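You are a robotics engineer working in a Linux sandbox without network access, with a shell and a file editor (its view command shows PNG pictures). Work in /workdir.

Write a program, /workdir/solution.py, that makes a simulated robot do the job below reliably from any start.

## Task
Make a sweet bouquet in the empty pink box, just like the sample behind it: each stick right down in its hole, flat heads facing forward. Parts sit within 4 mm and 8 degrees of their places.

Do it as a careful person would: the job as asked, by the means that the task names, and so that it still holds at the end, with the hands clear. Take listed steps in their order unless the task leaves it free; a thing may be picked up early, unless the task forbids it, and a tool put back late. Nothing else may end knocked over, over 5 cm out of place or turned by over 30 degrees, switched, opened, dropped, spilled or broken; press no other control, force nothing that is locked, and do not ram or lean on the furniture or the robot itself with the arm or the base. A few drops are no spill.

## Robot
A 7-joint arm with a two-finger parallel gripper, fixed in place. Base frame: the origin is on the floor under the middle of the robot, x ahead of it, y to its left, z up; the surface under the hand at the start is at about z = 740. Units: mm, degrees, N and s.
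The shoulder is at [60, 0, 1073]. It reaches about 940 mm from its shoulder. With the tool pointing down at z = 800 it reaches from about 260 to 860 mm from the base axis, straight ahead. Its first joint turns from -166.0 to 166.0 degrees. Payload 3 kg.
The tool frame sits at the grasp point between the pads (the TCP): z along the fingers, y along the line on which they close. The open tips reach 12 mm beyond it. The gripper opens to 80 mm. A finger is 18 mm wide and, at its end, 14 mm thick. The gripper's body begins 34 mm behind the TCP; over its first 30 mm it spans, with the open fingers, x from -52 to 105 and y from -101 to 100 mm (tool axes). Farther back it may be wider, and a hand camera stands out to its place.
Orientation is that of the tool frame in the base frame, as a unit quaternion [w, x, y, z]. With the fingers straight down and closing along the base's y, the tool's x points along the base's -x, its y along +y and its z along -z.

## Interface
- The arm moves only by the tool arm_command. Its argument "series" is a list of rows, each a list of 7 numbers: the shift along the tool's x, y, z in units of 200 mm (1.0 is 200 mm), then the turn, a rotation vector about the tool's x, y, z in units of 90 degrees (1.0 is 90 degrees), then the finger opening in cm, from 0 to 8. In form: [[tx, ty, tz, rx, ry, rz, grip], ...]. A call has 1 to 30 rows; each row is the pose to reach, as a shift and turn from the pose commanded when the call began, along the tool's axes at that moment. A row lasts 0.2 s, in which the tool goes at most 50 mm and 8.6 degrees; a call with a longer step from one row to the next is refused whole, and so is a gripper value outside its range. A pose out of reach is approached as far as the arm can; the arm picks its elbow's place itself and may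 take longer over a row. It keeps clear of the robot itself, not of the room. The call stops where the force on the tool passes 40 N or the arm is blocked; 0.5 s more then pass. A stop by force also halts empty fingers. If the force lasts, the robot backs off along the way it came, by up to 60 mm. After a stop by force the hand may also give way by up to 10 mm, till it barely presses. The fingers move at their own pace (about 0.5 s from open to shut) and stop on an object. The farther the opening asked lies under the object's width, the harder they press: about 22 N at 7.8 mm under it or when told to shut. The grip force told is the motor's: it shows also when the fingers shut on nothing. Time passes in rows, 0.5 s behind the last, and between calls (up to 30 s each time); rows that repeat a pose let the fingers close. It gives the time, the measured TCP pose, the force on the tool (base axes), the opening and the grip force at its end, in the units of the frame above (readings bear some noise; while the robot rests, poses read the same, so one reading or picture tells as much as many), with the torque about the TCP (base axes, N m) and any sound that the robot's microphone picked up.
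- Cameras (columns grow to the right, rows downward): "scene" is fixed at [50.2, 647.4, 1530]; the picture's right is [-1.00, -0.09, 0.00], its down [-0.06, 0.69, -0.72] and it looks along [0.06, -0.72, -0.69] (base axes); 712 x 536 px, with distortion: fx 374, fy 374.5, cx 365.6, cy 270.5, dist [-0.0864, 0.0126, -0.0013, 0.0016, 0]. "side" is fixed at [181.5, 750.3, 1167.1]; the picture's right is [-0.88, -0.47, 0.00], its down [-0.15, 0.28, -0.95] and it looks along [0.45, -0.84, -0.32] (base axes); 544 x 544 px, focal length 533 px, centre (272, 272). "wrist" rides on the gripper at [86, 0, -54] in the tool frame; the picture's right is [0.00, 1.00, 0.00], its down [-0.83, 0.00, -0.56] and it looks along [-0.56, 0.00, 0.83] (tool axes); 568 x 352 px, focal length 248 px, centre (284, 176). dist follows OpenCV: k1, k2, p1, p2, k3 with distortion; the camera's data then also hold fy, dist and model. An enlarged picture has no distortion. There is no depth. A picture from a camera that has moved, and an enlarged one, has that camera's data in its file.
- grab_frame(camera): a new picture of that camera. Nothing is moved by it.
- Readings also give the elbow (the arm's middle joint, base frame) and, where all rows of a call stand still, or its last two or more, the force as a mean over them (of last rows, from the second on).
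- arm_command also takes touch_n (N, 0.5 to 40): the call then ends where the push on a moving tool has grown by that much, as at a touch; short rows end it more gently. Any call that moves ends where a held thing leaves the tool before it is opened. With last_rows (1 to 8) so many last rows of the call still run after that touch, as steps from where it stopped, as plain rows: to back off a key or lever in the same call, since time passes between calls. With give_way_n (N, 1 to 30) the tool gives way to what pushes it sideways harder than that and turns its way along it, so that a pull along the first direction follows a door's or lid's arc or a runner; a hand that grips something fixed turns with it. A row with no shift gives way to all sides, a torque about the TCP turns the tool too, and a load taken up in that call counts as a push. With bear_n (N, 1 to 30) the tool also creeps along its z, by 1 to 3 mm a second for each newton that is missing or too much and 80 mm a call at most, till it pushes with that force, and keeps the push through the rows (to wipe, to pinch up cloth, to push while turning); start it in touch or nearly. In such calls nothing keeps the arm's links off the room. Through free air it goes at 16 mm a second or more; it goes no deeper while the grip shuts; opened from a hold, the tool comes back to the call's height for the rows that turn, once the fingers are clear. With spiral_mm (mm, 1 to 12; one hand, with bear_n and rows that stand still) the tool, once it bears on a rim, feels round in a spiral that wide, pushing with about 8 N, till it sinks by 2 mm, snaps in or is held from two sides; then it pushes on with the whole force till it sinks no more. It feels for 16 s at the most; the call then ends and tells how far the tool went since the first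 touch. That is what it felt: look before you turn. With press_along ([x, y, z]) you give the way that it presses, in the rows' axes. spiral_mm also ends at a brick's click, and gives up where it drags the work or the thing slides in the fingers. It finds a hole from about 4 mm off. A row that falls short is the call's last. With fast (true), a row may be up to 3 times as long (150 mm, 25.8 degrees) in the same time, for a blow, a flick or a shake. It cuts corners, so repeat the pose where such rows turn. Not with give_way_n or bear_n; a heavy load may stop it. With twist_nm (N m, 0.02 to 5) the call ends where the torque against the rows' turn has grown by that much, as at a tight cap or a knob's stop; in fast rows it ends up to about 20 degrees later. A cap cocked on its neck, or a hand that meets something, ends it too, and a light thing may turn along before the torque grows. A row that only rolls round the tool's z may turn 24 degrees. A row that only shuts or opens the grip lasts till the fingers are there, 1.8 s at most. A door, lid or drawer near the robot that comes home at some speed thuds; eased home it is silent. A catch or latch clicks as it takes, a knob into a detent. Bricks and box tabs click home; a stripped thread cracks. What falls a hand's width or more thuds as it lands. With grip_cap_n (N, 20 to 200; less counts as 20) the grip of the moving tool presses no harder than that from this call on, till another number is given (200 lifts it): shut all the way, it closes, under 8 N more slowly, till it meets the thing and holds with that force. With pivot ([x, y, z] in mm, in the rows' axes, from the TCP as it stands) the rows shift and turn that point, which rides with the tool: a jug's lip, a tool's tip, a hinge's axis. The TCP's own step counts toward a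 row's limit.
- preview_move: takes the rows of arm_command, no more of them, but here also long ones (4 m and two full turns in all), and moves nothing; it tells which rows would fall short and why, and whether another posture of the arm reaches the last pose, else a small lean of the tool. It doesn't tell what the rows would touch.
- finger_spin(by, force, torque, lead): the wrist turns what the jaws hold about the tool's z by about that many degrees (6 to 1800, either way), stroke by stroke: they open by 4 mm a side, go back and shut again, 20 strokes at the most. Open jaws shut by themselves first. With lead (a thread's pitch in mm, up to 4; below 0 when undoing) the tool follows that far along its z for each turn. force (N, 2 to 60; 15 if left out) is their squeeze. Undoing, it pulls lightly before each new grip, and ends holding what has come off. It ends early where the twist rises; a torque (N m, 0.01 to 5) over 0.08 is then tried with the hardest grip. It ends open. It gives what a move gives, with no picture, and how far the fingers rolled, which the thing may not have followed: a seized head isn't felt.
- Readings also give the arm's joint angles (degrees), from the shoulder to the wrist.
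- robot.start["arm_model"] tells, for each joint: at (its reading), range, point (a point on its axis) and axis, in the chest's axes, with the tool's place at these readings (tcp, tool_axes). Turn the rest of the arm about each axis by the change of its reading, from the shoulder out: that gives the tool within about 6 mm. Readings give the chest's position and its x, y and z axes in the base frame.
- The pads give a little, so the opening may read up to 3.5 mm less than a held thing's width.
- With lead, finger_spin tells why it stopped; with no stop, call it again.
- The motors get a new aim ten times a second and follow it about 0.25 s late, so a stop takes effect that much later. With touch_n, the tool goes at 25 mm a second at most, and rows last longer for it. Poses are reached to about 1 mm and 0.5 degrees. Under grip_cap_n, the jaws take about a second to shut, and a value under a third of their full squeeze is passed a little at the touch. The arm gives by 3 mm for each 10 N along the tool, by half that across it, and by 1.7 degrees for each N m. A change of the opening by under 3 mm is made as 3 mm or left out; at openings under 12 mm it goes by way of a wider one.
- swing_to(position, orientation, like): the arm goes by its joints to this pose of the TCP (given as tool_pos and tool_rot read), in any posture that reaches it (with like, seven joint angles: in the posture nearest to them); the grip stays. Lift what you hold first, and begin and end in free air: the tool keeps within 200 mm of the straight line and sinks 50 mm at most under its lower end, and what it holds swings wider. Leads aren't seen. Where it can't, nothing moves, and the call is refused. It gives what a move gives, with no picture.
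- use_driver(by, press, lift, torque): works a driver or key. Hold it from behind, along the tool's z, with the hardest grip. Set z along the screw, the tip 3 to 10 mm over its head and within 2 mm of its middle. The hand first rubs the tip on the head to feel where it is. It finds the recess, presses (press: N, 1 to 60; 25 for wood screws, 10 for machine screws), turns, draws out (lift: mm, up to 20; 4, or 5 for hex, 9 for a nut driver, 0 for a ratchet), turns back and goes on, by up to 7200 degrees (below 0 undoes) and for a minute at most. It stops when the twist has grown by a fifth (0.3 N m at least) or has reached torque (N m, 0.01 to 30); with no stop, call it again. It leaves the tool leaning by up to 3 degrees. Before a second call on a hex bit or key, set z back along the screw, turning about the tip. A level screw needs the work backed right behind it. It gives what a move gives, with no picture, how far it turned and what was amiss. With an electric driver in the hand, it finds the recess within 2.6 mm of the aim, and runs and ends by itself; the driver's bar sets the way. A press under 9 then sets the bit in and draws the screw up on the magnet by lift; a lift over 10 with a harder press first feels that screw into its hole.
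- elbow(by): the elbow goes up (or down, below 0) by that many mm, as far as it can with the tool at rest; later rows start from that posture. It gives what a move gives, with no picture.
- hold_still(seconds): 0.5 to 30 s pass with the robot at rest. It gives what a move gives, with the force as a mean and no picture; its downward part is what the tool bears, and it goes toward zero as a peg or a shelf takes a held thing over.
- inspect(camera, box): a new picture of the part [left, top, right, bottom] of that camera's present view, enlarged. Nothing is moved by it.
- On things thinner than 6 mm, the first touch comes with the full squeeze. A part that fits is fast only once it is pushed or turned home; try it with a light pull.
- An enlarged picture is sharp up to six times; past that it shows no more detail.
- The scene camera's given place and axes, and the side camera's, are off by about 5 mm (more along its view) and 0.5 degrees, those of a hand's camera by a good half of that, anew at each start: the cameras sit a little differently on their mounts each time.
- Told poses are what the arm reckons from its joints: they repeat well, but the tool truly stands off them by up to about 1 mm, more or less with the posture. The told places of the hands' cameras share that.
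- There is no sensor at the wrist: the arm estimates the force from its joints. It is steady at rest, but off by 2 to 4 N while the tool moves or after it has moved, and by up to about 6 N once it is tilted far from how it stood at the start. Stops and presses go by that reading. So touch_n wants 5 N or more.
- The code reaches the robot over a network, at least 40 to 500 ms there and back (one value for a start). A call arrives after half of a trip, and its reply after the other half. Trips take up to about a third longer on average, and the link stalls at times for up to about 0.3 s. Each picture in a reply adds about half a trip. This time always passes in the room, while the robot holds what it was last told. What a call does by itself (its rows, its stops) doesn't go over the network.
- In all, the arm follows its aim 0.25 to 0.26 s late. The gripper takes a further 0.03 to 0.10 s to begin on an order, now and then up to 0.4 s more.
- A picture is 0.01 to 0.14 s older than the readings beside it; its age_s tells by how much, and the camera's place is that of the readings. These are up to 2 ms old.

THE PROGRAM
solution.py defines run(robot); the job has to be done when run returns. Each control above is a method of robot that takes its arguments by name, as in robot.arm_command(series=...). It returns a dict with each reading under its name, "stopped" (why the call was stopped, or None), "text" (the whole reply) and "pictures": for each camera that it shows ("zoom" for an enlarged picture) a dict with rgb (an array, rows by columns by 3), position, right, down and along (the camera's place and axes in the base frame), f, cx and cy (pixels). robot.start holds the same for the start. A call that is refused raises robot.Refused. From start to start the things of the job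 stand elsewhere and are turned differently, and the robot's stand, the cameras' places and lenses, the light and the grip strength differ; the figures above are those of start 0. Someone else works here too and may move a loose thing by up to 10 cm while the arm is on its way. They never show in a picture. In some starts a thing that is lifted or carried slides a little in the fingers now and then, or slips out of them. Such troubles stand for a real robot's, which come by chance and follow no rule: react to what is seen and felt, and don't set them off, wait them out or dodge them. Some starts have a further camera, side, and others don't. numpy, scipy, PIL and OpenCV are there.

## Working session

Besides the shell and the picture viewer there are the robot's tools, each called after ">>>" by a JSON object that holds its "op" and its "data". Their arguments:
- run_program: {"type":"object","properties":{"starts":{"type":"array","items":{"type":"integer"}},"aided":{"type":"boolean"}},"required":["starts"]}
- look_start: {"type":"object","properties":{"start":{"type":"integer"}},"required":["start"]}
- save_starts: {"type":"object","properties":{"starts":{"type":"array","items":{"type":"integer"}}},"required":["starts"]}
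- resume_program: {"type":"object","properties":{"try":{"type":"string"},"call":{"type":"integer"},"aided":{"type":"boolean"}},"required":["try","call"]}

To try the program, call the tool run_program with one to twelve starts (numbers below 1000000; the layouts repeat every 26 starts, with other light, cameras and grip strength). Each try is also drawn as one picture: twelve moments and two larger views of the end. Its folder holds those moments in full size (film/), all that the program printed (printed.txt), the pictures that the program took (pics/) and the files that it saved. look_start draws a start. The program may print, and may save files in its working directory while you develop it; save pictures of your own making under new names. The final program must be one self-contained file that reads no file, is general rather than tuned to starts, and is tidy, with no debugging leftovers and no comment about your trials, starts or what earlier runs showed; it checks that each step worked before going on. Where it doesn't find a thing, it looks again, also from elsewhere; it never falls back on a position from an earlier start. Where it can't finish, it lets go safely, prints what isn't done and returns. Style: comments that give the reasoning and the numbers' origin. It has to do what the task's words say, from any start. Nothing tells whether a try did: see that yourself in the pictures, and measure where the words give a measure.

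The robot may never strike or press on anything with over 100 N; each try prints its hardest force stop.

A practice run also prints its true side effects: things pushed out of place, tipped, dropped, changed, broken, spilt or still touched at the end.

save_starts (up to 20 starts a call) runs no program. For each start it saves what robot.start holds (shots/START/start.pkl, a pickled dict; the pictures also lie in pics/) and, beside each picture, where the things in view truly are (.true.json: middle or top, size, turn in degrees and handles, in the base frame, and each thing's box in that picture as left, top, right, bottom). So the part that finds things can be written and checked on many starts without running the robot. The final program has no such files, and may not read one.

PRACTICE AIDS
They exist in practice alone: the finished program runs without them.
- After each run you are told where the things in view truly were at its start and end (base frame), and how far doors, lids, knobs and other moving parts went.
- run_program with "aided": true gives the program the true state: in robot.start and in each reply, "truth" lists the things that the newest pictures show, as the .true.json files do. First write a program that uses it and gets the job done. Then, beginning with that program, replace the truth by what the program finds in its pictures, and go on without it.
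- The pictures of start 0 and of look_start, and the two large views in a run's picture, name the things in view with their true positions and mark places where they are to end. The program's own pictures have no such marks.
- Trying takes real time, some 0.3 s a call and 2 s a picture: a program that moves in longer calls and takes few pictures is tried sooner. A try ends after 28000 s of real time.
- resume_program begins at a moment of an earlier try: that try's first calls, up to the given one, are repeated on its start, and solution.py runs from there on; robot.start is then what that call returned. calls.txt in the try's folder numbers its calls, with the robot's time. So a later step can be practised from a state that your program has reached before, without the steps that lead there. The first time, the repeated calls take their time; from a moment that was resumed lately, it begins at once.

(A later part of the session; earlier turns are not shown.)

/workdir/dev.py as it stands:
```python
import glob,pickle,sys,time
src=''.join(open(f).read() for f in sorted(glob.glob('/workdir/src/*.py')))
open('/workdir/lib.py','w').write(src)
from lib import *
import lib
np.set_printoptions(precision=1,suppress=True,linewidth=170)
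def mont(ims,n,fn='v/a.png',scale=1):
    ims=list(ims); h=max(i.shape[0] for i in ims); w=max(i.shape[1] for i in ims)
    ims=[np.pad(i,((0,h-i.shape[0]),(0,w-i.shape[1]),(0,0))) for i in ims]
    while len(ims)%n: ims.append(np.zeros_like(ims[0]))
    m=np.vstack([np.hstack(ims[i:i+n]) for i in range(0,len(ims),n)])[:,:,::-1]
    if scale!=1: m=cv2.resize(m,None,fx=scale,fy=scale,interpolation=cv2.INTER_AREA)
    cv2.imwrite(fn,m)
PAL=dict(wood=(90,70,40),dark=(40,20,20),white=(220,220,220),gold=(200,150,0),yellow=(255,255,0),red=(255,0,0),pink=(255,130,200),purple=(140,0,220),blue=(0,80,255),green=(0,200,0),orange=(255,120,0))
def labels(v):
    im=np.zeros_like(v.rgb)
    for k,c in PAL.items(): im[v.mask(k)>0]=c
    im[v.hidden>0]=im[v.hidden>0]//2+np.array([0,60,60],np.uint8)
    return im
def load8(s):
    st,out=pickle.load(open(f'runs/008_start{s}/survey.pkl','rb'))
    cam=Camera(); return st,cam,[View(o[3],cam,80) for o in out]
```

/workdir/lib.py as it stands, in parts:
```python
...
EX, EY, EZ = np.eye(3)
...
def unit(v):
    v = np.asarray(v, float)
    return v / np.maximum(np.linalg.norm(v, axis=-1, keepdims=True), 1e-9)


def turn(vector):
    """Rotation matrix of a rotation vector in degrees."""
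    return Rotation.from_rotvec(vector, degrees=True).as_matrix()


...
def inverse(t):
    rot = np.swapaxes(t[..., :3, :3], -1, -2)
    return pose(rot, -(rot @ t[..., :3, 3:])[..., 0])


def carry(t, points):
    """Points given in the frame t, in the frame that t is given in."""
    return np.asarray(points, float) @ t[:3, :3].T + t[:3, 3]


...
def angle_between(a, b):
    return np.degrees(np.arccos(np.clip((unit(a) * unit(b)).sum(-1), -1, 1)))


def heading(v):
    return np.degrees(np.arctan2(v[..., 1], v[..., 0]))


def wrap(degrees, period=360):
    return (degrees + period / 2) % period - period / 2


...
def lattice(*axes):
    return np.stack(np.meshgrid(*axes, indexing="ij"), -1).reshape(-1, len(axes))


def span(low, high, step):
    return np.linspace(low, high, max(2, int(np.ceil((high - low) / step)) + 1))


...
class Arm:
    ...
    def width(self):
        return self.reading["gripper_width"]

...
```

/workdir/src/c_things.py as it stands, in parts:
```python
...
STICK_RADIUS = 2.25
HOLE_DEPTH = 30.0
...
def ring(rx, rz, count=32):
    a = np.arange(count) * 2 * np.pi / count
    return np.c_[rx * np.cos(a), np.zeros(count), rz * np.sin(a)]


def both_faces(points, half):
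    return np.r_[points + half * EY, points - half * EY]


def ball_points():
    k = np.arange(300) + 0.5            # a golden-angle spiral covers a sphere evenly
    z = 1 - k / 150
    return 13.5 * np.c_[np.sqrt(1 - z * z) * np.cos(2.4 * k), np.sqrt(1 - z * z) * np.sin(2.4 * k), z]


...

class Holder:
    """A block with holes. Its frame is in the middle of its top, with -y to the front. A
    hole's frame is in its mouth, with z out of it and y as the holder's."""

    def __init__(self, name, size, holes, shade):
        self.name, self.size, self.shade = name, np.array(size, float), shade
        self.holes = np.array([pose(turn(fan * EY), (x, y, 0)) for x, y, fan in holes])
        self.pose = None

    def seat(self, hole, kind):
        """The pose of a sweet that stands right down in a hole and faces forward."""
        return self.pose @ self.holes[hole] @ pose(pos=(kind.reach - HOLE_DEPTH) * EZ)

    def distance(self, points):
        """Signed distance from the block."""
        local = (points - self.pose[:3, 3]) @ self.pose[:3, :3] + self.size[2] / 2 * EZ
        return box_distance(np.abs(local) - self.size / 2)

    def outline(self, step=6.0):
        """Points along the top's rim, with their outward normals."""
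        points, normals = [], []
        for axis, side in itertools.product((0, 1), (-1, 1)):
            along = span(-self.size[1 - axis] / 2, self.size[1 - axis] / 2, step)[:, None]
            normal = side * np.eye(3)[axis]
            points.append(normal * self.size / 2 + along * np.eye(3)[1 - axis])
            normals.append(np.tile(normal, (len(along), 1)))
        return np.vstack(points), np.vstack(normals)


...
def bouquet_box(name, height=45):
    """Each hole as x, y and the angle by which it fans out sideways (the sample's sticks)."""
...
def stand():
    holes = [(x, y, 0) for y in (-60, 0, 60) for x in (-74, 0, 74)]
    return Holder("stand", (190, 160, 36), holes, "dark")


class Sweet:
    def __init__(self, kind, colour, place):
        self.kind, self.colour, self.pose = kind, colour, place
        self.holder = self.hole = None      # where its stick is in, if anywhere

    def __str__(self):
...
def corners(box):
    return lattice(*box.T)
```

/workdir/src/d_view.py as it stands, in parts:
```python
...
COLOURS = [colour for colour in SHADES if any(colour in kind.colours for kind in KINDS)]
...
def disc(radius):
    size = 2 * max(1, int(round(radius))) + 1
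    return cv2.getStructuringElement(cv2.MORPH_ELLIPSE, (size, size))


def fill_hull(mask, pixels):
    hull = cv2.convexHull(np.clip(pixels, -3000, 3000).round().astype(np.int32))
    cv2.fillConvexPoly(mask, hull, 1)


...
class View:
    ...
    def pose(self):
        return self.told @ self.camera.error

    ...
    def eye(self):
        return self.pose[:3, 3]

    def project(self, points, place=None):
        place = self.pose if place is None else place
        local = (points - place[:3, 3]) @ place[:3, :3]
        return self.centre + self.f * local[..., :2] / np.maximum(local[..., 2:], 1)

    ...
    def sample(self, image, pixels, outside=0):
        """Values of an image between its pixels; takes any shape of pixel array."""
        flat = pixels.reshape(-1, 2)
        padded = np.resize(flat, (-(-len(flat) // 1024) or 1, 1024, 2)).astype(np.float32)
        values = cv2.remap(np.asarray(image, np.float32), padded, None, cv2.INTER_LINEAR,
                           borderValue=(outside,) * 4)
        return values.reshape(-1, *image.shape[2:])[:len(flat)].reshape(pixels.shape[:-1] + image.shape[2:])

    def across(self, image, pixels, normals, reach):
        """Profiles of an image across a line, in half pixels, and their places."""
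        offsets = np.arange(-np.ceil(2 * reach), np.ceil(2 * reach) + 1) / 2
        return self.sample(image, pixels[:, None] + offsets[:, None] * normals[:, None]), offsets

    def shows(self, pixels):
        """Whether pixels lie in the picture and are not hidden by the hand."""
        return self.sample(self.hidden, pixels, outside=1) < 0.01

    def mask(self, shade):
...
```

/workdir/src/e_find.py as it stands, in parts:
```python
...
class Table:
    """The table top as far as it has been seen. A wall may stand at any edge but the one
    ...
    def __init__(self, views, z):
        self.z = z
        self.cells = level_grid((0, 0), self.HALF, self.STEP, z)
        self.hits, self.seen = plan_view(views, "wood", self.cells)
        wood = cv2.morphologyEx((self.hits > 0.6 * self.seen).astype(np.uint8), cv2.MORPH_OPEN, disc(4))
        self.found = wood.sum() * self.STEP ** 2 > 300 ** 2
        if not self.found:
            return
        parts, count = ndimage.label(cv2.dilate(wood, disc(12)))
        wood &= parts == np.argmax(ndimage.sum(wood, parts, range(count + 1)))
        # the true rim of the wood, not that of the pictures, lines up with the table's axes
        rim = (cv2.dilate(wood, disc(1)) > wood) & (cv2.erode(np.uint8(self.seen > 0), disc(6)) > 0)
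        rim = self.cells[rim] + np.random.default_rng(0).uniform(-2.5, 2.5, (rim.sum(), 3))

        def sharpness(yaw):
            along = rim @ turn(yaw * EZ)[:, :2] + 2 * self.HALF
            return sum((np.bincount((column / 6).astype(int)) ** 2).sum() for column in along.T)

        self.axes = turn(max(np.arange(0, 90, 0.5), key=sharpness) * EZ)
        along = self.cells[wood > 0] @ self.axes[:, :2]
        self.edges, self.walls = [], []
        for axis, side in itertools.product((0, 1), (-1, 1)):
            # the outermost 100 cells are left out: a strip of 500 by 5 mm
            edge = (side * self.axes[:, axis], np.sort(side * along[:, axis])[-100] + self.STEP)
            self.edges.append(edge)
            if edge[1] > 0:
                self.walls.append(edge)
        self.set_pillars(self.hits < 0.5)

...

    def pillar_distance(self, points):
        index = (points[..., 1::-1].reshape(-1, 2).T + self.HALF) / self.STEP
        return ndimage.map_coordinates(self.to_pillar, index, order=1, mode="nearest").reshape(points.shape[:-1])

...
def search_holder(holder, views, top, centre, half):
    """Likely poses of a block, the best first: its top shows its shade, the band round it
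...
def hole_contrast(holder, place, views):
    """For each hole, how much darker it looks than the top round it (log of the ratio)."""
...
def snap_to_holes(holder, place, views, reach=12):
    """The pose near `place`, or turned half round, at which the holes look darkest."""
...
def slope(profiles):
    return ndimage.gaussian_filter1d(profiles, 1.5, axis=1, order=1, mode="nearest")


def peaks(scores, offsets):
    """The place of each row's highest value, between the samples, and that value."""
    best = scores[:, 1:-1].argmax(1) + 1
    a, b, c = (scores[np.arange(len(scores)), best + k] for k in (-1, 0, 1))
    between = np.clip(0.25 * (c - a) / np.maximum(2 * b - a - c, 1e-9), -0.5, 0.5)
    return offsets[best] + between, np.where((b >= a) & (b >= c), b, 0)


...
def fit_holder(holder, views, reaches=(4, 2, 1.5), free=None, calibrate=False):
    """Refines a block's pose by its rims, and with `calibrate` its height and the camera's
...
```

```bash
cd /workdir
python3 - <<'E'
p='/workdir/src/c_things.py'; s=open(p).read()
i=s.index('def ball_points'); j=s.index('class Holder')
s=s[:i]+'''def ball_head():
    k = np.arange(300) + 0.5            # a golden-angle spiral covers a sphere evenly
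    z = 1 - k / 150
    return [13.6 * np.c_[np.sqrt(1 - z * z) * np.cos(2.4 * k), np.sqrt(1 - z * z) * np.sin(2.4 * k), z]]


def swirl_head():
    layers = [(20, 0), (20, 3), (19.2, 5), (17, 6), (11, 6), (4, 6)]
    return [np.vstack([both_faces(ring(r, r, int(2.4 * r)), half) for r, half in layers])]


def toffee_head():
    """A pillow: full thickness in the middle, flat at the seams."""
    u, v = lattice(span(-1, 1, 0.25), span(-1, 1, 0.15)).T
    half = 0.5 + 6.5 * np.sqrt(1 - u ** 2) * (1 - v ** 2) ** 0.8
    x, z = u * (15.5 + v ** 2), 28.5 * v
    return [np.r_[np.c_[x, half, z], np.c_[x, -half, z]]]


def star_head():
    """Five kites round the middle."""
    kite = np.array([[0, 0, 0], [-7, 0, 9.7], [0, 0, 24.2], [7, 0, 9.7], [0, 0, 0]])
    kite = np.vstack([kite[:-1] + s * np.diff(kite, axis=0) for s in (0, 0.33, 0.67)])
    return [np.r_[kite, both_faces(kite, 6)] @ turn(72 * k * EY) for k in range(5)]


def bow_head():
    loops = [ring(10, 9, 20) + side * 12.5 * EX for side in (-1, 1)]
    return [np.r_[loop, both_faces(loop, 6.5)] for loop in loops] + [both_faces(ring(4, 7, 8), 8)]


class Kind:
    """A sort of sweet. Its frame is in the middle of the head: z up the stick, y out of the
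    flat face. `reach` is the way from there to the stick's tip; the head is given as convex
    parts."""

    def __init__(self, name, colours, reach, parts):
        self.name, self.colours, self.reach, self.parts = name, colours, reach, parts
        head = np.vstack(parts)
        self.head = head[np.unique(np.round(head / 4), axis=0, return_index=True)[1]]
        self.half = np.abs(head).max(0)
        self.tip = -reach * EZ
        self.neck = -head[:, 2].min()
        stick = span(-reach + STICK_RADIUS, -self.neck, 4)[:, None] * EZ
        # the whole sweet as small balls (x, y, z, radius), for clearances
        self.body = np.r_[np.c_[self.head, np.full(len(self.head), 0.3)],
                          np.c_[stick, np.full(len(stick), STICK_RADIUS)]]


BALL = Kind("ball", ("red", "yellow", "green", "purple"), 64.5, ball_head())
SWIRL = Kind("swirl", ("blue", "pink"), 100.0, swirl_head())
BOW = Kind("bow", ("pink",), 46.0, bow_head())
TOFFEE = Kind("toffee", ("orange",), 141.5, toffee_head())
STAR = Kind("star", ("gold",), 140.0, star_head())
KINDS = (BALL, SWIRL, BOW, TOFFEE, STAR)
SORTS = [(kind, colour) for kind in KINDS for colour in kind.colours]


'''+s[j:]
s=s.replace('''    def outline(self, step=6.0):''','''    def corners(self):
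        """The four lower corners, then the four upper ones."""
        x, y, z = self.size
        return carry(self.pose, lattice([-z, 0], [-y / 2, y / 2], [-x / 2, x / 2])[:, ::-1])

    def may_hide(self, point, eye):
        """False if both lie outside the same face."""
        local = carry(inverse(self.pose), [point, eye]) + self.size[2] / 2 * EZ
        return not ((local.min(0) > self.size / 2) | (local.max(0) < -self.size / 2)).any()

    def outline(self, step=6.0):''')
open(p,'w').write(s)
E
cat > src/f_sweets.py <<'E'


# ---------------------------------------------------------------- finding the sweets

def blind_spots(view, sweet, others, holders):
    """Where a view tells nothing of a sweet: what lies before it, and what looks like it."""
    blind = view.hidden.copy()
    middle = sweet.pose[:3, 3]
    alike = {"yellow": "gold", "gold": "yellow"}.get(sweet.colour)
    for other in others:
        nearer = np.linalg.norm(other.pose[:3, 3] - view.eye) < np.linalg.norm(middle - view.eye)
        if other is not sweet and (nearer or other.colour in (sweet.colour, alike)):
            fill_hull(blind, view.project(carry(other.pose, other.kind.head)))
    for holder in holders:
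        if holder.may_hide(middle, view.eye):
            fill_hull(blind, view.project(holder.corners()))
        elif sweet.colour == "pink":
            blind |= stripes(view, holder)
    return cv2.dilate(blind, disc(2))


def stripes(view, holder):
    """The pink sides of a bouquet box in a view."""
    block, top = np.zeros((2,) + view.hidden.shape, np.uint8)
    if holder.shade == "white":
        fill_hull(block, view.project(holder.corners()))
        fill_hull(top, view.project(holder.corners()[4:]))
    return np.uint8(block > top)


def colour_share(sweet, views, blinds=None):
    """The share of the head that shows its colour, and how many views' worth of it is seen."""
    points = carry(sweet.pose, 0.75 * sweet.kind.head)
    hits = seen = 0
    for view, blind in zip(views, blinds or [view.hidden for view in views]):
        pixels = view.project(points)
        clear = view.sample(blind, pixels, outside=1) < 0.5
        seen += clear.mean()
        hits += (clear * view.sample(view.mask(sweet.colour), pixels)).mean()
    return hits / max(seen, 0.01), seen


def head_outline(view, sweet):
    """Points of the head that make its outline in a view, and the outward normals there."""
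    hulls = []
    for part in sweet.kind.parts:
        pixels = view.project(carry(sweet.pose, part))
        order = cv2.convexHull(pixels.astype(np.float32), returnPoints=False)[:, 0]
        order = np.append(order, order[0])
        sides = np.diff(pixels[order], axis=0)
        hulls.append((part[order], pixels[order[1:]], unit(sides[:, ::-1] * [1, -1]), sides))
    found = []
    for points, _, normals, sides in hulls:
        lengths = np.r_[0, np.cumsum(np.linalg.norm(sides, axis=1))]
        along = np.linspace(0, lengths[-1], 80 // (len(hulls) + 1), endpoint=False)
        points = np.stack([np.interp(along, lengths, column) for column in points.T], 1)
        normals = normals[np.clip(np.searchsorted(lengths, along, "right") - 1, 0, len(normals) - 1)]
        beyond = view.project(carry(sweet.pose, points)) + 2 * normals
        outer = np.all([((beyond[:, None] - ends) * out).sum(-1).max(1) > 0 for _, ends, out, _ in hulls], 0)
        found.append((points[outer], normals[outer]))
    return [np.vstack(column) for column in zip(*found)]


def last_of(profiles, offsets):
    """Where profiles best fit a step from one down to nothing, and whether they do."""
    sums = np.cumsum(profiles - 0.5, axis=1)
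    last = sums.argmax(1)
    return offsets[last] + (offsets[1] - offsets[0]) / 2, (sums.max(1) > 0.4) & (sums.max(1) > sums[:, -1] + 0.4)


def head_edges(view, sweet, blind, reach):
    points, normals = head_outline(view, sweet)
    pixels = view.project(carry(sweet.pose, points))
    reach = reach * view.scale(sweet.pose[:3, 3]) + 1.5
    shift, good = last_of(*view.across(view.mask(sweet.colour), pixels, normals, reach))
    found = pixels + shift[:, None] * normals
    clear = view.sample(blind, pixels, outside=1) < 0.5
    good &= clear & (view.sample(blind, found, outside=1) < 0.5)
    return points[good], found[good], normals[good], clear.sum()


def stick_edges(view, sweet, blind, reach):
    """Points on the stick's middle line: between two edges that face each other at the
    stick's width. The last is the tip, with its normal along the stick, if that is seen."""
    kind = sweet.kind
    end = kind.reach - (HOLE_DEPTH + 4 if sweet.holder else -reach - 5)
    heights = -np.arange(kind.neck + 3, max(end, kind.neck + 4), 1.0)
    places = carry(sweet.pose, heights[:, None] * EZ)
    pixels, scale = view.project(places), view.scale(places)
    along = view.project(places - sweet.pose[:3, 2]) - pixels
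    normals = unit(along[:, ::-1] * [1, -1])
    blue, offsets = view.across(view.log[..., 2], pixels, normals, (reach + 4) * scale.max())
    rise = slope(ndimage.uniform_filter1d(blue, 3, axis=0))
    rows, columns = np.indices(rise.shape)
    half = 2 * np.maximum(0.9 * STICK_RADIUS * scale, 1.3)[:, None]
    left, right = (ndimage.map_coordinates(rise, [rows, columns + side * half], order=1) for side in (-1, 1))
    paired = (np.abs(left - right) - np.abs(left + right)) * (np.abs(offsets) < reach * scale[:, None] + 1)
    shift, strength = peaks(ndimage.uniform_filter1d(paired, 5, axis=0), offsets)
    cover = blind.copy()
    fill_hull(cover, view.project(carry(sweet.pose, 1.1 * kind.head)))
    clear = (view.sample(cover, pixels, outside=1) < 0.5) & (np.linalg.norm(along, axis=1) > 0.3 * scale)
    body = clear & (heights > 3 - kind.reach) & (rows[:, 0] % 3 == 0)
    good = body & (strength > 0.02)
    found = [heights[good, None] * EZ, (pixels + shift[:, None] * normals)[good], normals[good]]
    near = heights < reach + 8 - kind.reach
    if not sweet.holder and good.sum() >= 3 and clear[near].all():
        line = paired[near][:, np.abs(offsets - np.median(shift[good][-6:])) < 1.1].max(1)
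        (height,), (sure,) = last_of(np.clip(line / np.median(strength[good][-6:]), 0, 1)[None], heights[near])
        if sure:
            tip = kind.tip, view.project(carry(sweet.pose, height * EZ)), unit(along[-1])
            found = [np.vstack([column] + 4 * [row]) for column, row in zip(found, tip)]
    return (*found, body.sum())


def fit_sweet(sweet, views, blinds, anchor, leeway, reaches=(6, 4, 2.5, 2)):
    """Fits a sweet to its outlines. It is expected within `leeway` (three in mm, three in
    degrees) of its present pose, along and about the axes of the frame `anchor`. Gives the
    shares of the head's outline and of the stick that are found where they should be."""
    start, x = inverse(anchor) @ sweet.pose, np.zeros(7)
    leeway = np.r_[leeway, 0.5]         # the last: by how many pixels a colour may spread
    near = [(view, blind) for view, blind in zip(views, blinds) if view.frames(sweet.pose[:3, 3], 60)]

    def placed(x):
        return anchor @ pose(turn(x[3:6]), x[:3]) @ start

    def misses(x, found, spread):
        place = placed(x)
        return np.concatenate([[]] + [
            (((view.project(carry(place, points)) - pixels) * normals).sum(1) + spread) / view.scale(place[:3, 3])
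            for (view, _), (points, pixels, normals, _) in zip(near, found)])

    for reach in reaches:
        heads = [head_edges(view, sweet, blind, reach) for view, blind in near]
        sticks = [stick_edges(view, sweet, blind, reach) for view, blind in near]

        def cost(x):
            """Outlines share their faults, so each point counts as if it were good to 2 mm."""
            off = np.r_[misses(x, heads, x[6]), misses(x, sticks, 0)] / (reach / 4)
            return np.r_[np.sign(off) * np.sqrt(np.log1p(off ** 2)) * reach / 8, x / leeway]

        x = least_squares(cost, x, max_nfev=15).x
        sweet.pose = placed(x)
    return [(np.abs(misses(x, found, spread)) < 1.3).sum() / max(sum(edges[3] for edges in found), 1)
            for found, spread in ((heads, x[6]), (sticks, 0))]


def read_holes(holder, views):
    """The sweets that stand in a block: for each hole, the sort whose head is seen best at
    the height where it would be."""
    found = []
    for hole in range(len(holder.holes)):
        options = [Sweet(kind, colour, holder.seat(hole, kind), holder, hole) for kind, colour in SORTS]
        shares = [colour_share(option, views)[0] for option in options]
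        if max(shares) > 0.4:
            found.append(options[int(np.argmax(shares))])
    return found


def stray_heads(views, known, holders, table):
    """Places where several views agree on a patch of colour that no known thing explains.
    Gives colours and places, the surest first."""
    found = []
    for colour in COLOURS:
        patches = []
        for view in views:
            explained = np.zeros_like(view.hidden)
            for sweet in known:
                if sweet.colour == colour or {sweet.colour, colour} == {"yellow", "gold"}:
                    fill_hull(explained, view.project(carry(sweet.pose, 1.25 * sweet.kind.head)))
            for holder in holders * (colour == "pink"):
                explained |= cv2.dilate(stripes(view, holder), disc(2))
            scale = view.f / (view.eye[2] - table.z)
            patch = cv2.morphologyEx(np.uint8(view.mask(colour) > explained), cv2.MORPH_CLOSE, disc(2 * scale))
            patches.append(cv2.morphologyEx(patch, cv2.MORPH_OPEN, disc(3 * scale)))
        cores = [cv2.GaussianBlur(patch.astype(np.float32), (0, 0), 7 * view.f / (view.eye[2] - table.z))
                 for patch, view in zip(patches, views)]
        for patch, view in zip(patches, views):
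            rays = view.rays(cv2.connectedComponentsWithStats(patch)[3][1:])
            for ray in rays[rays[:, 2] < -0.4]:
                places = view.eye + ((table.z + np.arange(4, 190, 2) - view.eye[2]) / ray[2])[:, None] * ray
                votes, seen = np.sum([(other.sample(core, other.project(places)), other.shows(other.project(places)))
                                      for other, core in zip(views, cores)], 0)
                room = np.min([table.inside(places), table.pillar_distance(places) + 10]
                              + [holder.distance(places) - 2 for holder in holders], 0)
                score = (votes - 0.2 * seen) * (room > 0)
                if score.max() > 0.7:       # two clear views give about 1.2
                    found.append((score.max(), colour, places[score.argmax()]))
    return [entry[1:] for entry in sorted(found, key=lambda entry: -entry[0])]


def stick_direction(kind, middle, views, table):
    """The way from a head's middle along which the views show a thin white line."""
    azimuth, slant = np.radians(lattice(np.arange(0, 360, 3), np.arange(-84, 45, 4))).T
    ways = np.c_[np.cos(slant) * np.cos(azimuth), np.cos(slant) * np.sin(azimuth), np.sin(slant)]
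    ways = ways[middle[2] + kind.reach * ways[:, 2] > table.z - 6]
    points = middle + ways[:, None] * np.linspace(kind.neck + 6, kind.reach - 3, 12)[:, None]
    hits = seen = 0
    for view in views:
        if view.frames(middle, 30):
            scale = view.scale(middle)
            lines = cv2.morphologyEx(-view.tone[..., 1], cv2.MORPH_TOPHAT, disc(4 * scale + 1))
            lines = cv2.GaussianBlur(np.clip(lines * 5, 0, 1) * (1 - view.mask("sweet")), (0, 0), 1.5 * scale)
            pixels = view.project(points)
            shown = view.shows(pixels)
            hits, seen = hits + shown * view.sample(lines, pixels), seen + shown
    return ways[np.sqrt(hits / (seen + 0.5)).sum(1).argmax()]
E
python3 - <<'E'
p='/workdir/src/c_things.py'; s=open(p).read()
s=s.replace('''    def __init__(self, kind, colour, place):
        self.kind, self.colour, self.pose = kind, colour, place
        self.holder = self.hole = None      # where its stick is in, if anywhere
''','''    def __init__(self, kind, colour, place, holder=None, hole=None):
        self.kind, self.colour, self.pose = kind, colour, place
        self.holder, self.hole = holder, hole       # where its stick is in, if anywhere
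''')
open(p,'w').write(s)
p='/workdir/src/d_view.py'; s=open(p).read()
s=s.replace('''    def shows(self, pixels):''','''    def frames(self, point, margin=0.0):
        """Whether a point lies in the picture, or within `margin` mm of it."""
        ahead = (point - self.eye) @ self.pose[:3, 2] > 30
        return ahead and (np.abs(self.project(point) - self.size / 2) < self.size / 2 + margin * self.scale(point)).all()

    def shows(self, pixels):''')
open(p,'w').write(s)
p='/workdir/src/e_find.py'; s=open(p).read()
i=s.index('        self.set_pillars(self.hits < 0.5)'); j=s.index('    def pillar_distance')
s=s[:i]+'''        self.set_pillars([])

    def inside(self, points):
        """Distance from the nearest edge, below zero off the table."""
        return np.min([offset - points @ normal for normal, offset in self.edges], 0)

    def set_pillars(self, holders):
        """Patches under 60 mm across are sweets or their shadows, and are known better, as
        the blocks are. Wood that is not joined to the rest is a picture on the card."""
        free = cv2.morphologyEx(np.uint8(self.hits > 0.2 * self.seen + 0.3), cv2.MORPH_OPEN, disc(2))
        for holder in holders:
            free |= holder.distance(self.cells + (holder.pose[2, 3] - self.z) * EZ) < 15
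        parts, count = ndimage.label(free)
        covered = (parts != np.argmax(ndimage.sum(free, parts, range(count + 1)))) & (self.inside(self.cells) > -25)
        self.pillars = cv2.morphologyEx(covered.astype(np.uint8), cv2.MORPH_OPEN, disc(6))
        self.to_pillar = self.STEP * (ndimage.distance_transform_edt(1 - self.pillars)
                                      - ndimage.distance_transform_edt(self.pillars))

'''+s[j:]
open(p,'w').write(s)
E
cat > t.py <<'E'
from dev import *
def true_pose(t): return t
ims=[];ov=[]
def draw(v,sweets):
    im=cv2.resize(v.rgb,None,fx=2,fy=2,interpolation=cv2.INTER_CUBIC)
    for s in sweets:
        if not v.frames(s.pose[:3,3],40): continue
        P,n=head_outline(v,s)
        for p in v.project(carry(s.pose,np.r_[P,span(-s.kind.reach+(30 if s.holder else 0),-s.kind.neck,6)[:,None]*EZ])): cv2.circle(im,tuple(((p+.5)*2-.5).round().astype(int)),1,(0,255,255),-1)
    return im
for s in map(int,sys.argv[1:]):
    st,cam,vs=load8(s); t0=time.time()
    tb=Table(vs,740)
    box=bouquet_box('box'); c=search_holder(box,vs,785,(400,200),800)
    cs=[snap_to_holes(box,p,vs) for p in c]; sc=[np.median(hole_contrast(box,p,vs)) for p in cs]
    box.pose=cs[int(np.argmax(sc))]
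    fit_holder(box,vs,(8,4,2,1.5),calibrate=True)
    hs=[box]
    for p in search_holder(stand(),vs,776,box.pose[:3,3],600):
        h=stand(); h.pose=p
        if fit_holder(h,vs,(8,4,2,1.5))>0.25: hs.append(h)
    best=[]
    for p in search_holder(bouquet_box('s'),vs,819,box.pose[:3,3],600):
        for yaw in (0,180):
            h=bouquet_box('s',79); h.pose=p@pose(turn(yaw*EZ)); fit_holder(h,vs,(8,4),free=[])
            r=read_holes(h,vs); best.append((len(r),h,r))
    best.sort(key=lambda e:-e[0]); sample,pat=best[0][1:]
    print(s,[b[0] for b in best],[str(x) for x in pat]); hs.append(sample)
    tb.set_pillars(hs); t1=time.time()
    sw=[x for h in hs[1:-1] for x in read_holes(h,vs)]
    T=st['truth']
    def cmp(x):
        c=carry(x.pose,(x.kind.half[2]-x.kind.reach)/2*EZ)
        t=min(T,key=lambda t:np.linalg.norm(c-t['centre']))
        return f"{t['name'][:6]} d{c-t['centre']} yaw {wrap(heading(x.pose[:3,0])-t['yaw'],180):.0f} tilt {angle_between(x.pose[:3,2],EZ):.0f}/{t['tilt']}"
    for x in sw:
        bl=[blind_spots(v,x,sw+pat,hs) for v in vs]
        q=fit_sweet(x,vs,bl,x.holder.pose@x.holder.holes[x.hole]@pose(pos=-15*EZ),(1,1,1,2,2,30))
        print('  ',x,np.round(q,2),np.round(colour_share(x,vs,bl),2),cmp(x))
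    t2=time.time()
    loose=[]
    for colour,X in stray_heads(vs,sw+pat,hs,tb):
        if any(np.linalg.norm(X-l.pose[:3,3])<25 and (l.colour==colour or {l.colour,colour}=={'yellow','gold'}) for l in loose): continue
        opts=[]
        for kind in KINDS:
            if colour in kind.colours:
                w=stick_direction(kind,X,vs,tb); xx=unit(np.cross(EZ,-w))
                x=Sweet(kind,colour,pose(np.c_[xx,np.cross(-w,xx),-w],X))
                bl=[blind_spots(v,x,sw+pat+loose,hs) for v in vs]
                q=fit_sweet(x,vs,bl,x.pose,(10,10,10,15,15,30))
                print('  L',x,X,np.round(q,2),np.round(colour_share(x,vs,bl),2),cmp(x)); opts.append((sum(q),x))
        opts.sort(key=lambda e:-e[0])
        if opts[0][0]>0.8: loose.append(opts[0][1])
    print('  t',np.diff([t0,t1,t2,time.time()]))
    ov=[draw(v,sw+loose+pat) for v in vs]
    im=np.dstack([tb.hits/np.maximum(tb.seen,1)*200,tb.pillars*200,(tb.inside(tb.cells)>0)*100]).astype(np.uint8)
    ims.append(im[100:,200:][::-1])
mont(ims,5,'v/b.png'); mont([ov[i] for i in (0,2,4,6)],2)
E
python3 t.py 2
```

```text
2 [15, 3, 0, 0, 0, 0, 0, 0, 0, 0] ['pink bow', 'red ball', 'yellow ball', 'green ball', 'yellow ball', 'red ball', 'blue swirl', 'pink swirl', 'pink swirl', 'blue swirl', 'gold star', 'orange toffee', 'orange toffee', 'orange toffee', 'gold star']
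   gold star [0.7 0.8] [0.9 4. ] star p d[-0.   0.2  0.1] yaw 1 tilt 1/2
   pink swirl [0.5 0.9] [0.5 3.1] swirl  d[-0.3  0.7 -0. ] yaw 2 tilt 1/1
   blue swirl [0.7 0.8] [0.7 5. ] swirl  d[-0.6  0.5  0.2] yaw -1 tilt 1/1
   red ball [0.9 0.7] [0.9 3. ] ball l d[1.4 0.6 0.1] yaw -4 tilt 3/1
   green ball [1.  0.4] [1.  4.5] ball l d[1.3 0.6 0.5] yaw 1 tilt 3/1
   gold star [0.5 0.9] [0.7 1.8] star p d[-0.9  0.4  0.2] yaw 2 tilt 1/2
   blue swirl [0.6 0.8] [0.8 3.8] swirl  d[0.3 0.9 0.3] yaw 2 tilt 1/1
   red ball [1. 0.] [0.9 3.9] ball l d[ 0.5  0.7 -0.2] yaw -1 tilt 1/1
   purple ball [0.9 0.3] [0.9 4. ] toffee d[-20.3   8.8 -24.5] yaw -24 tilt 3/91
   yellow ball [0.8 0.8] [0.8 4. ] ball l d[0.5 0.9 0.1] yaw 2 tilt 3/1
  L orange toffee [752.7 277.8 748. ] [0.3 0.9] [0.5 6. ] toffee d[14.6  9.3  1.1] yaw -0 tilt 91/90
  L orange toffee [ 765.8 -310.   744. ] [0.3 0.9] [0.5 3.1] toffee d[14.5 11.3 -0.4] yaw -0 tilt 91/90
  L orange toffee [616.5 352.8 806. ] [0.2 0.9] [0.4 3.7] toffee d[20.  10.9  0.5] yaw -1 tilt 91/91
  L pink swirl [708.8 477.6 744. ] [0.8 1.2] [0.8 2. ] swirl  d[-0.2  1.3  1.4] yaw 1 tilt 90/90
  L pink bow [708.8 477.6 744. ] [0.2 0.9] [0.8 2. ] swirl  d[20.4 -5.1  0.6] yaw 0 tilt 90/90
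  L orange toffee [ 741.8 -338.2  744. ] [0.2 0.9] [0.4 1.9] toffee d[-16.4 -12.4  -1.1] yaw -1 tilt 93/90
  L orange toffee [645.4 340.2 892. ] [0.1 0.5] [0.2 1. ] star p d[-29.4  -4.9  27.9] yaw -15 tilt 41/2
  L orange toffee [648.6 337.  882. ] [0.  0.5] [0.  0.3] star p d[-34.1   5.3   9.4] yaw -27 tilt 37/2
  t [4.4 1.6 1.4]
```

View /workdir/v/a.png

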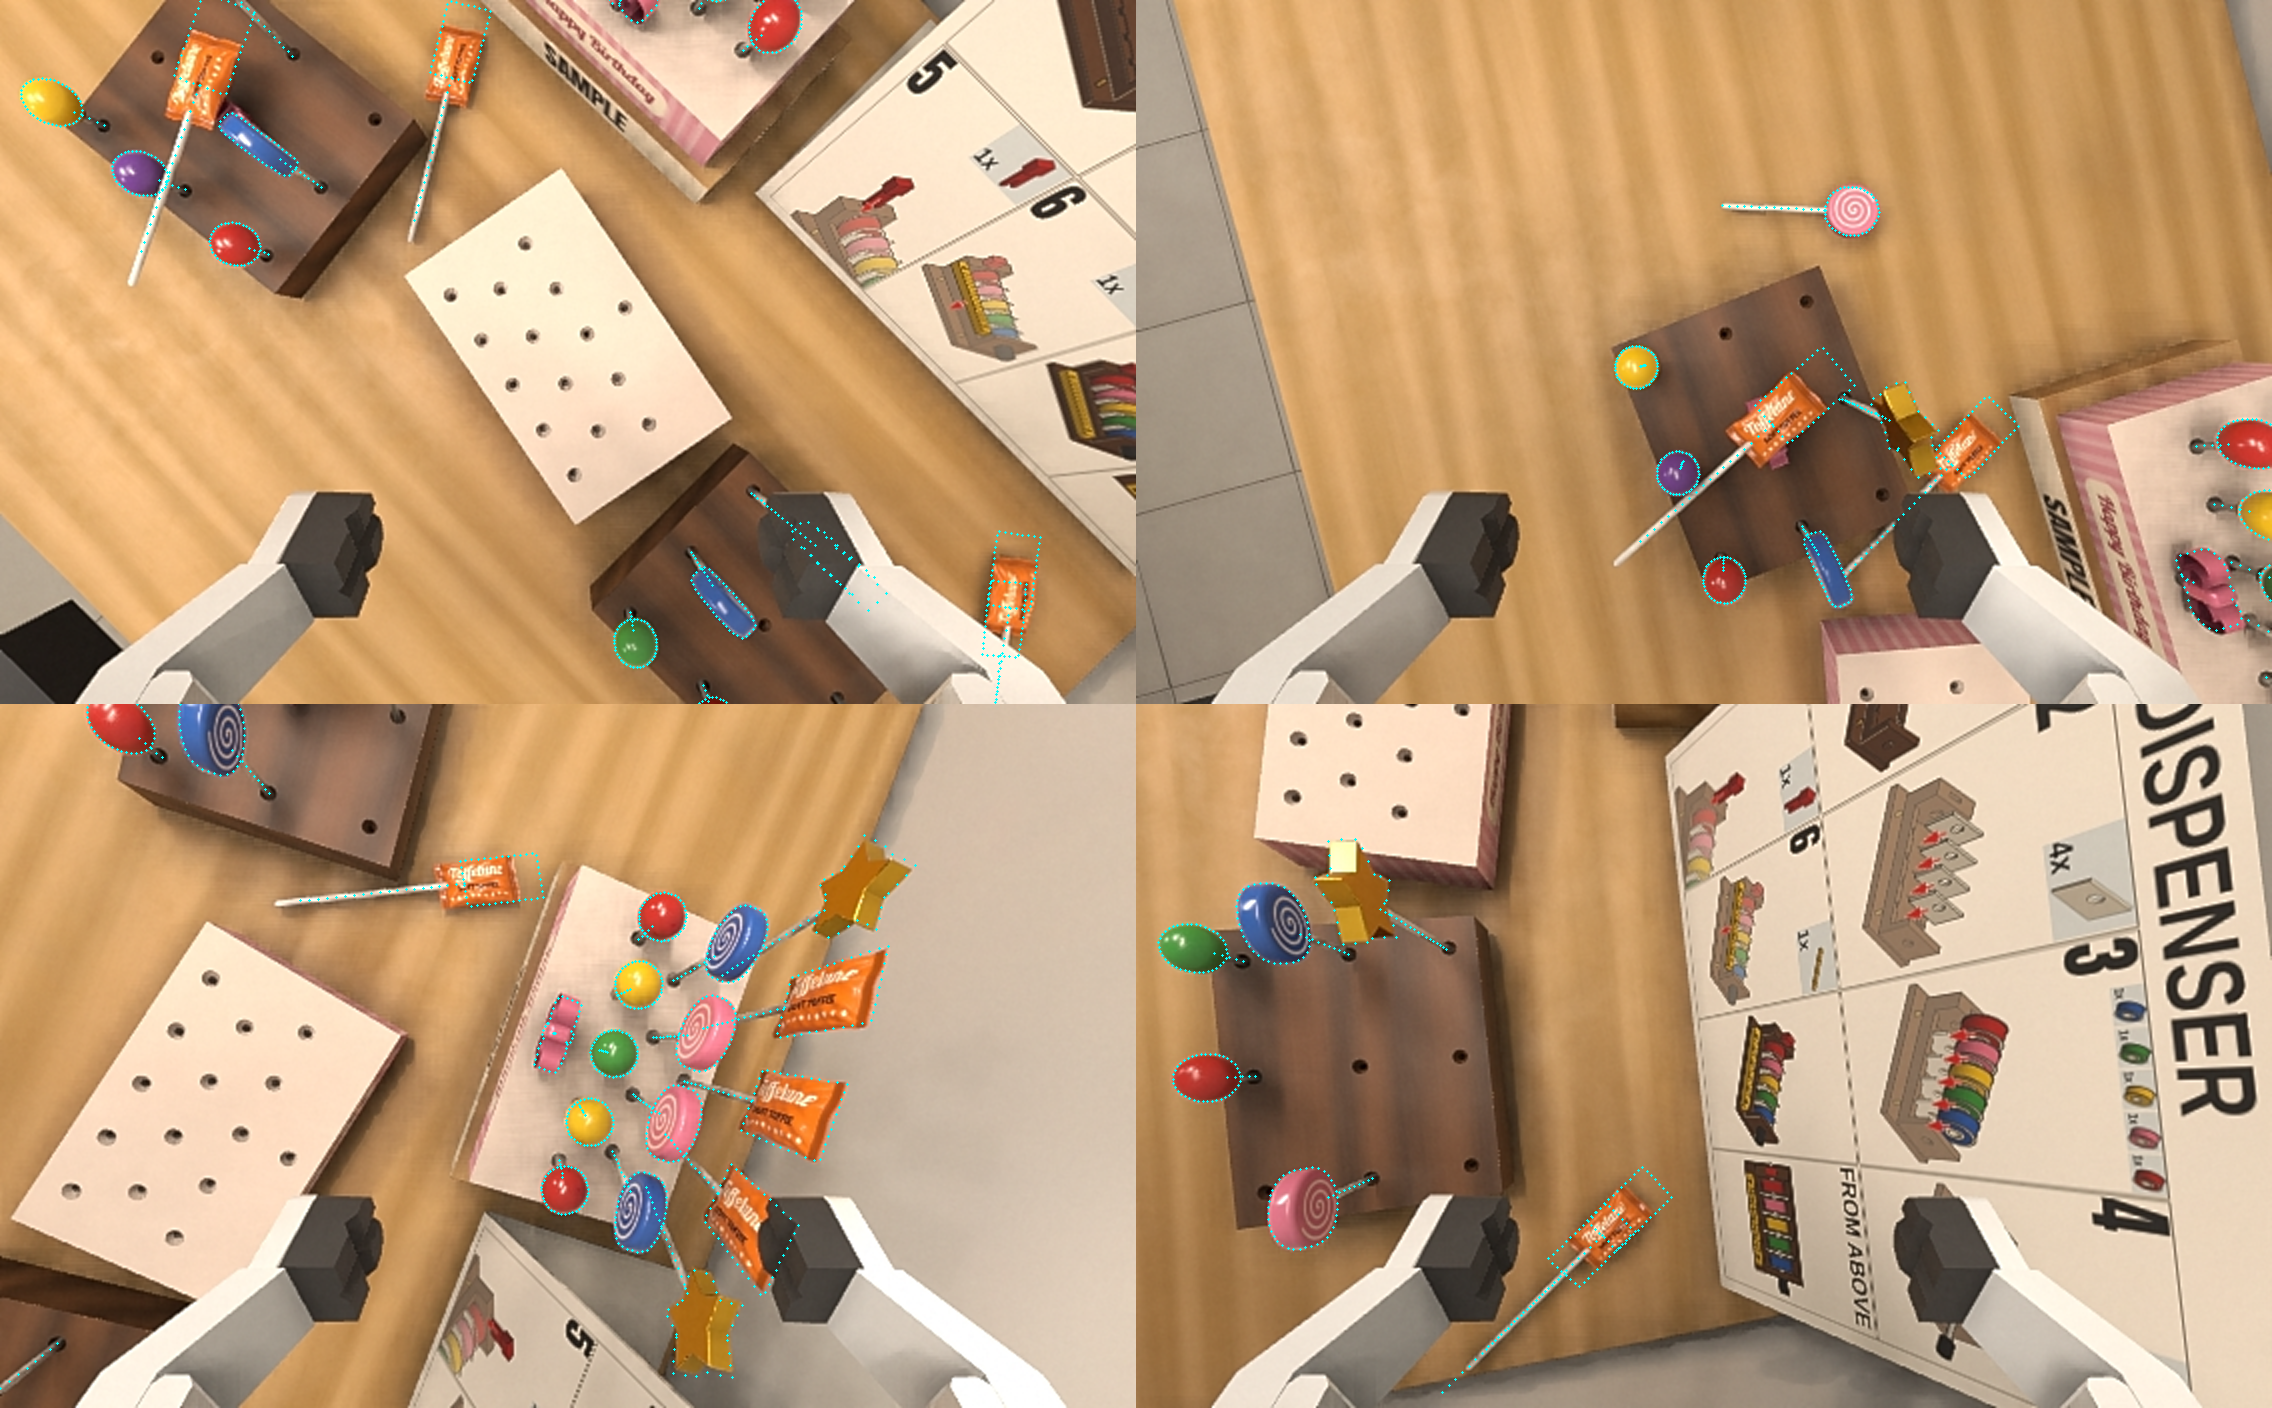

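```bash
cd /workdir && cat > t0.py <<'E'
from dev import *
ims=[]
for s in (2,3,4,7,8):
    st,cam,vs=load8(s)
    for t in st['truth']:
        if 'toffee' in t['name'] and t['tilt']>45:
            c=np.array(t['centre'],float)
            v=min(vs,key=lambda v:np.linalg.norm(v.project(c)-[284,130]))
            p=v.project(c).astype(int); a,b=max(p[0]-70,0),max(p[1]-70,0)
            cr=lambda im:cv2.resize(np.pad(im,((0,140),(0,140),(0,0)))[b:b+140,a:a+140],None,fx=2,fy=2,interpolation=cv2.INTER_NEAREST)
            ims+=[cr(v.rgb),cr(labels(v)),cr(np.clip(np.dstack([v.tone[...,0]>.12,v.tone[...,0]>.18,v.tone[...,0]>.26])*255,0,255).astype(np.uint8))]
mont(ims[:24],6)
E
python3 t0.py
```

```text
(no output)
```

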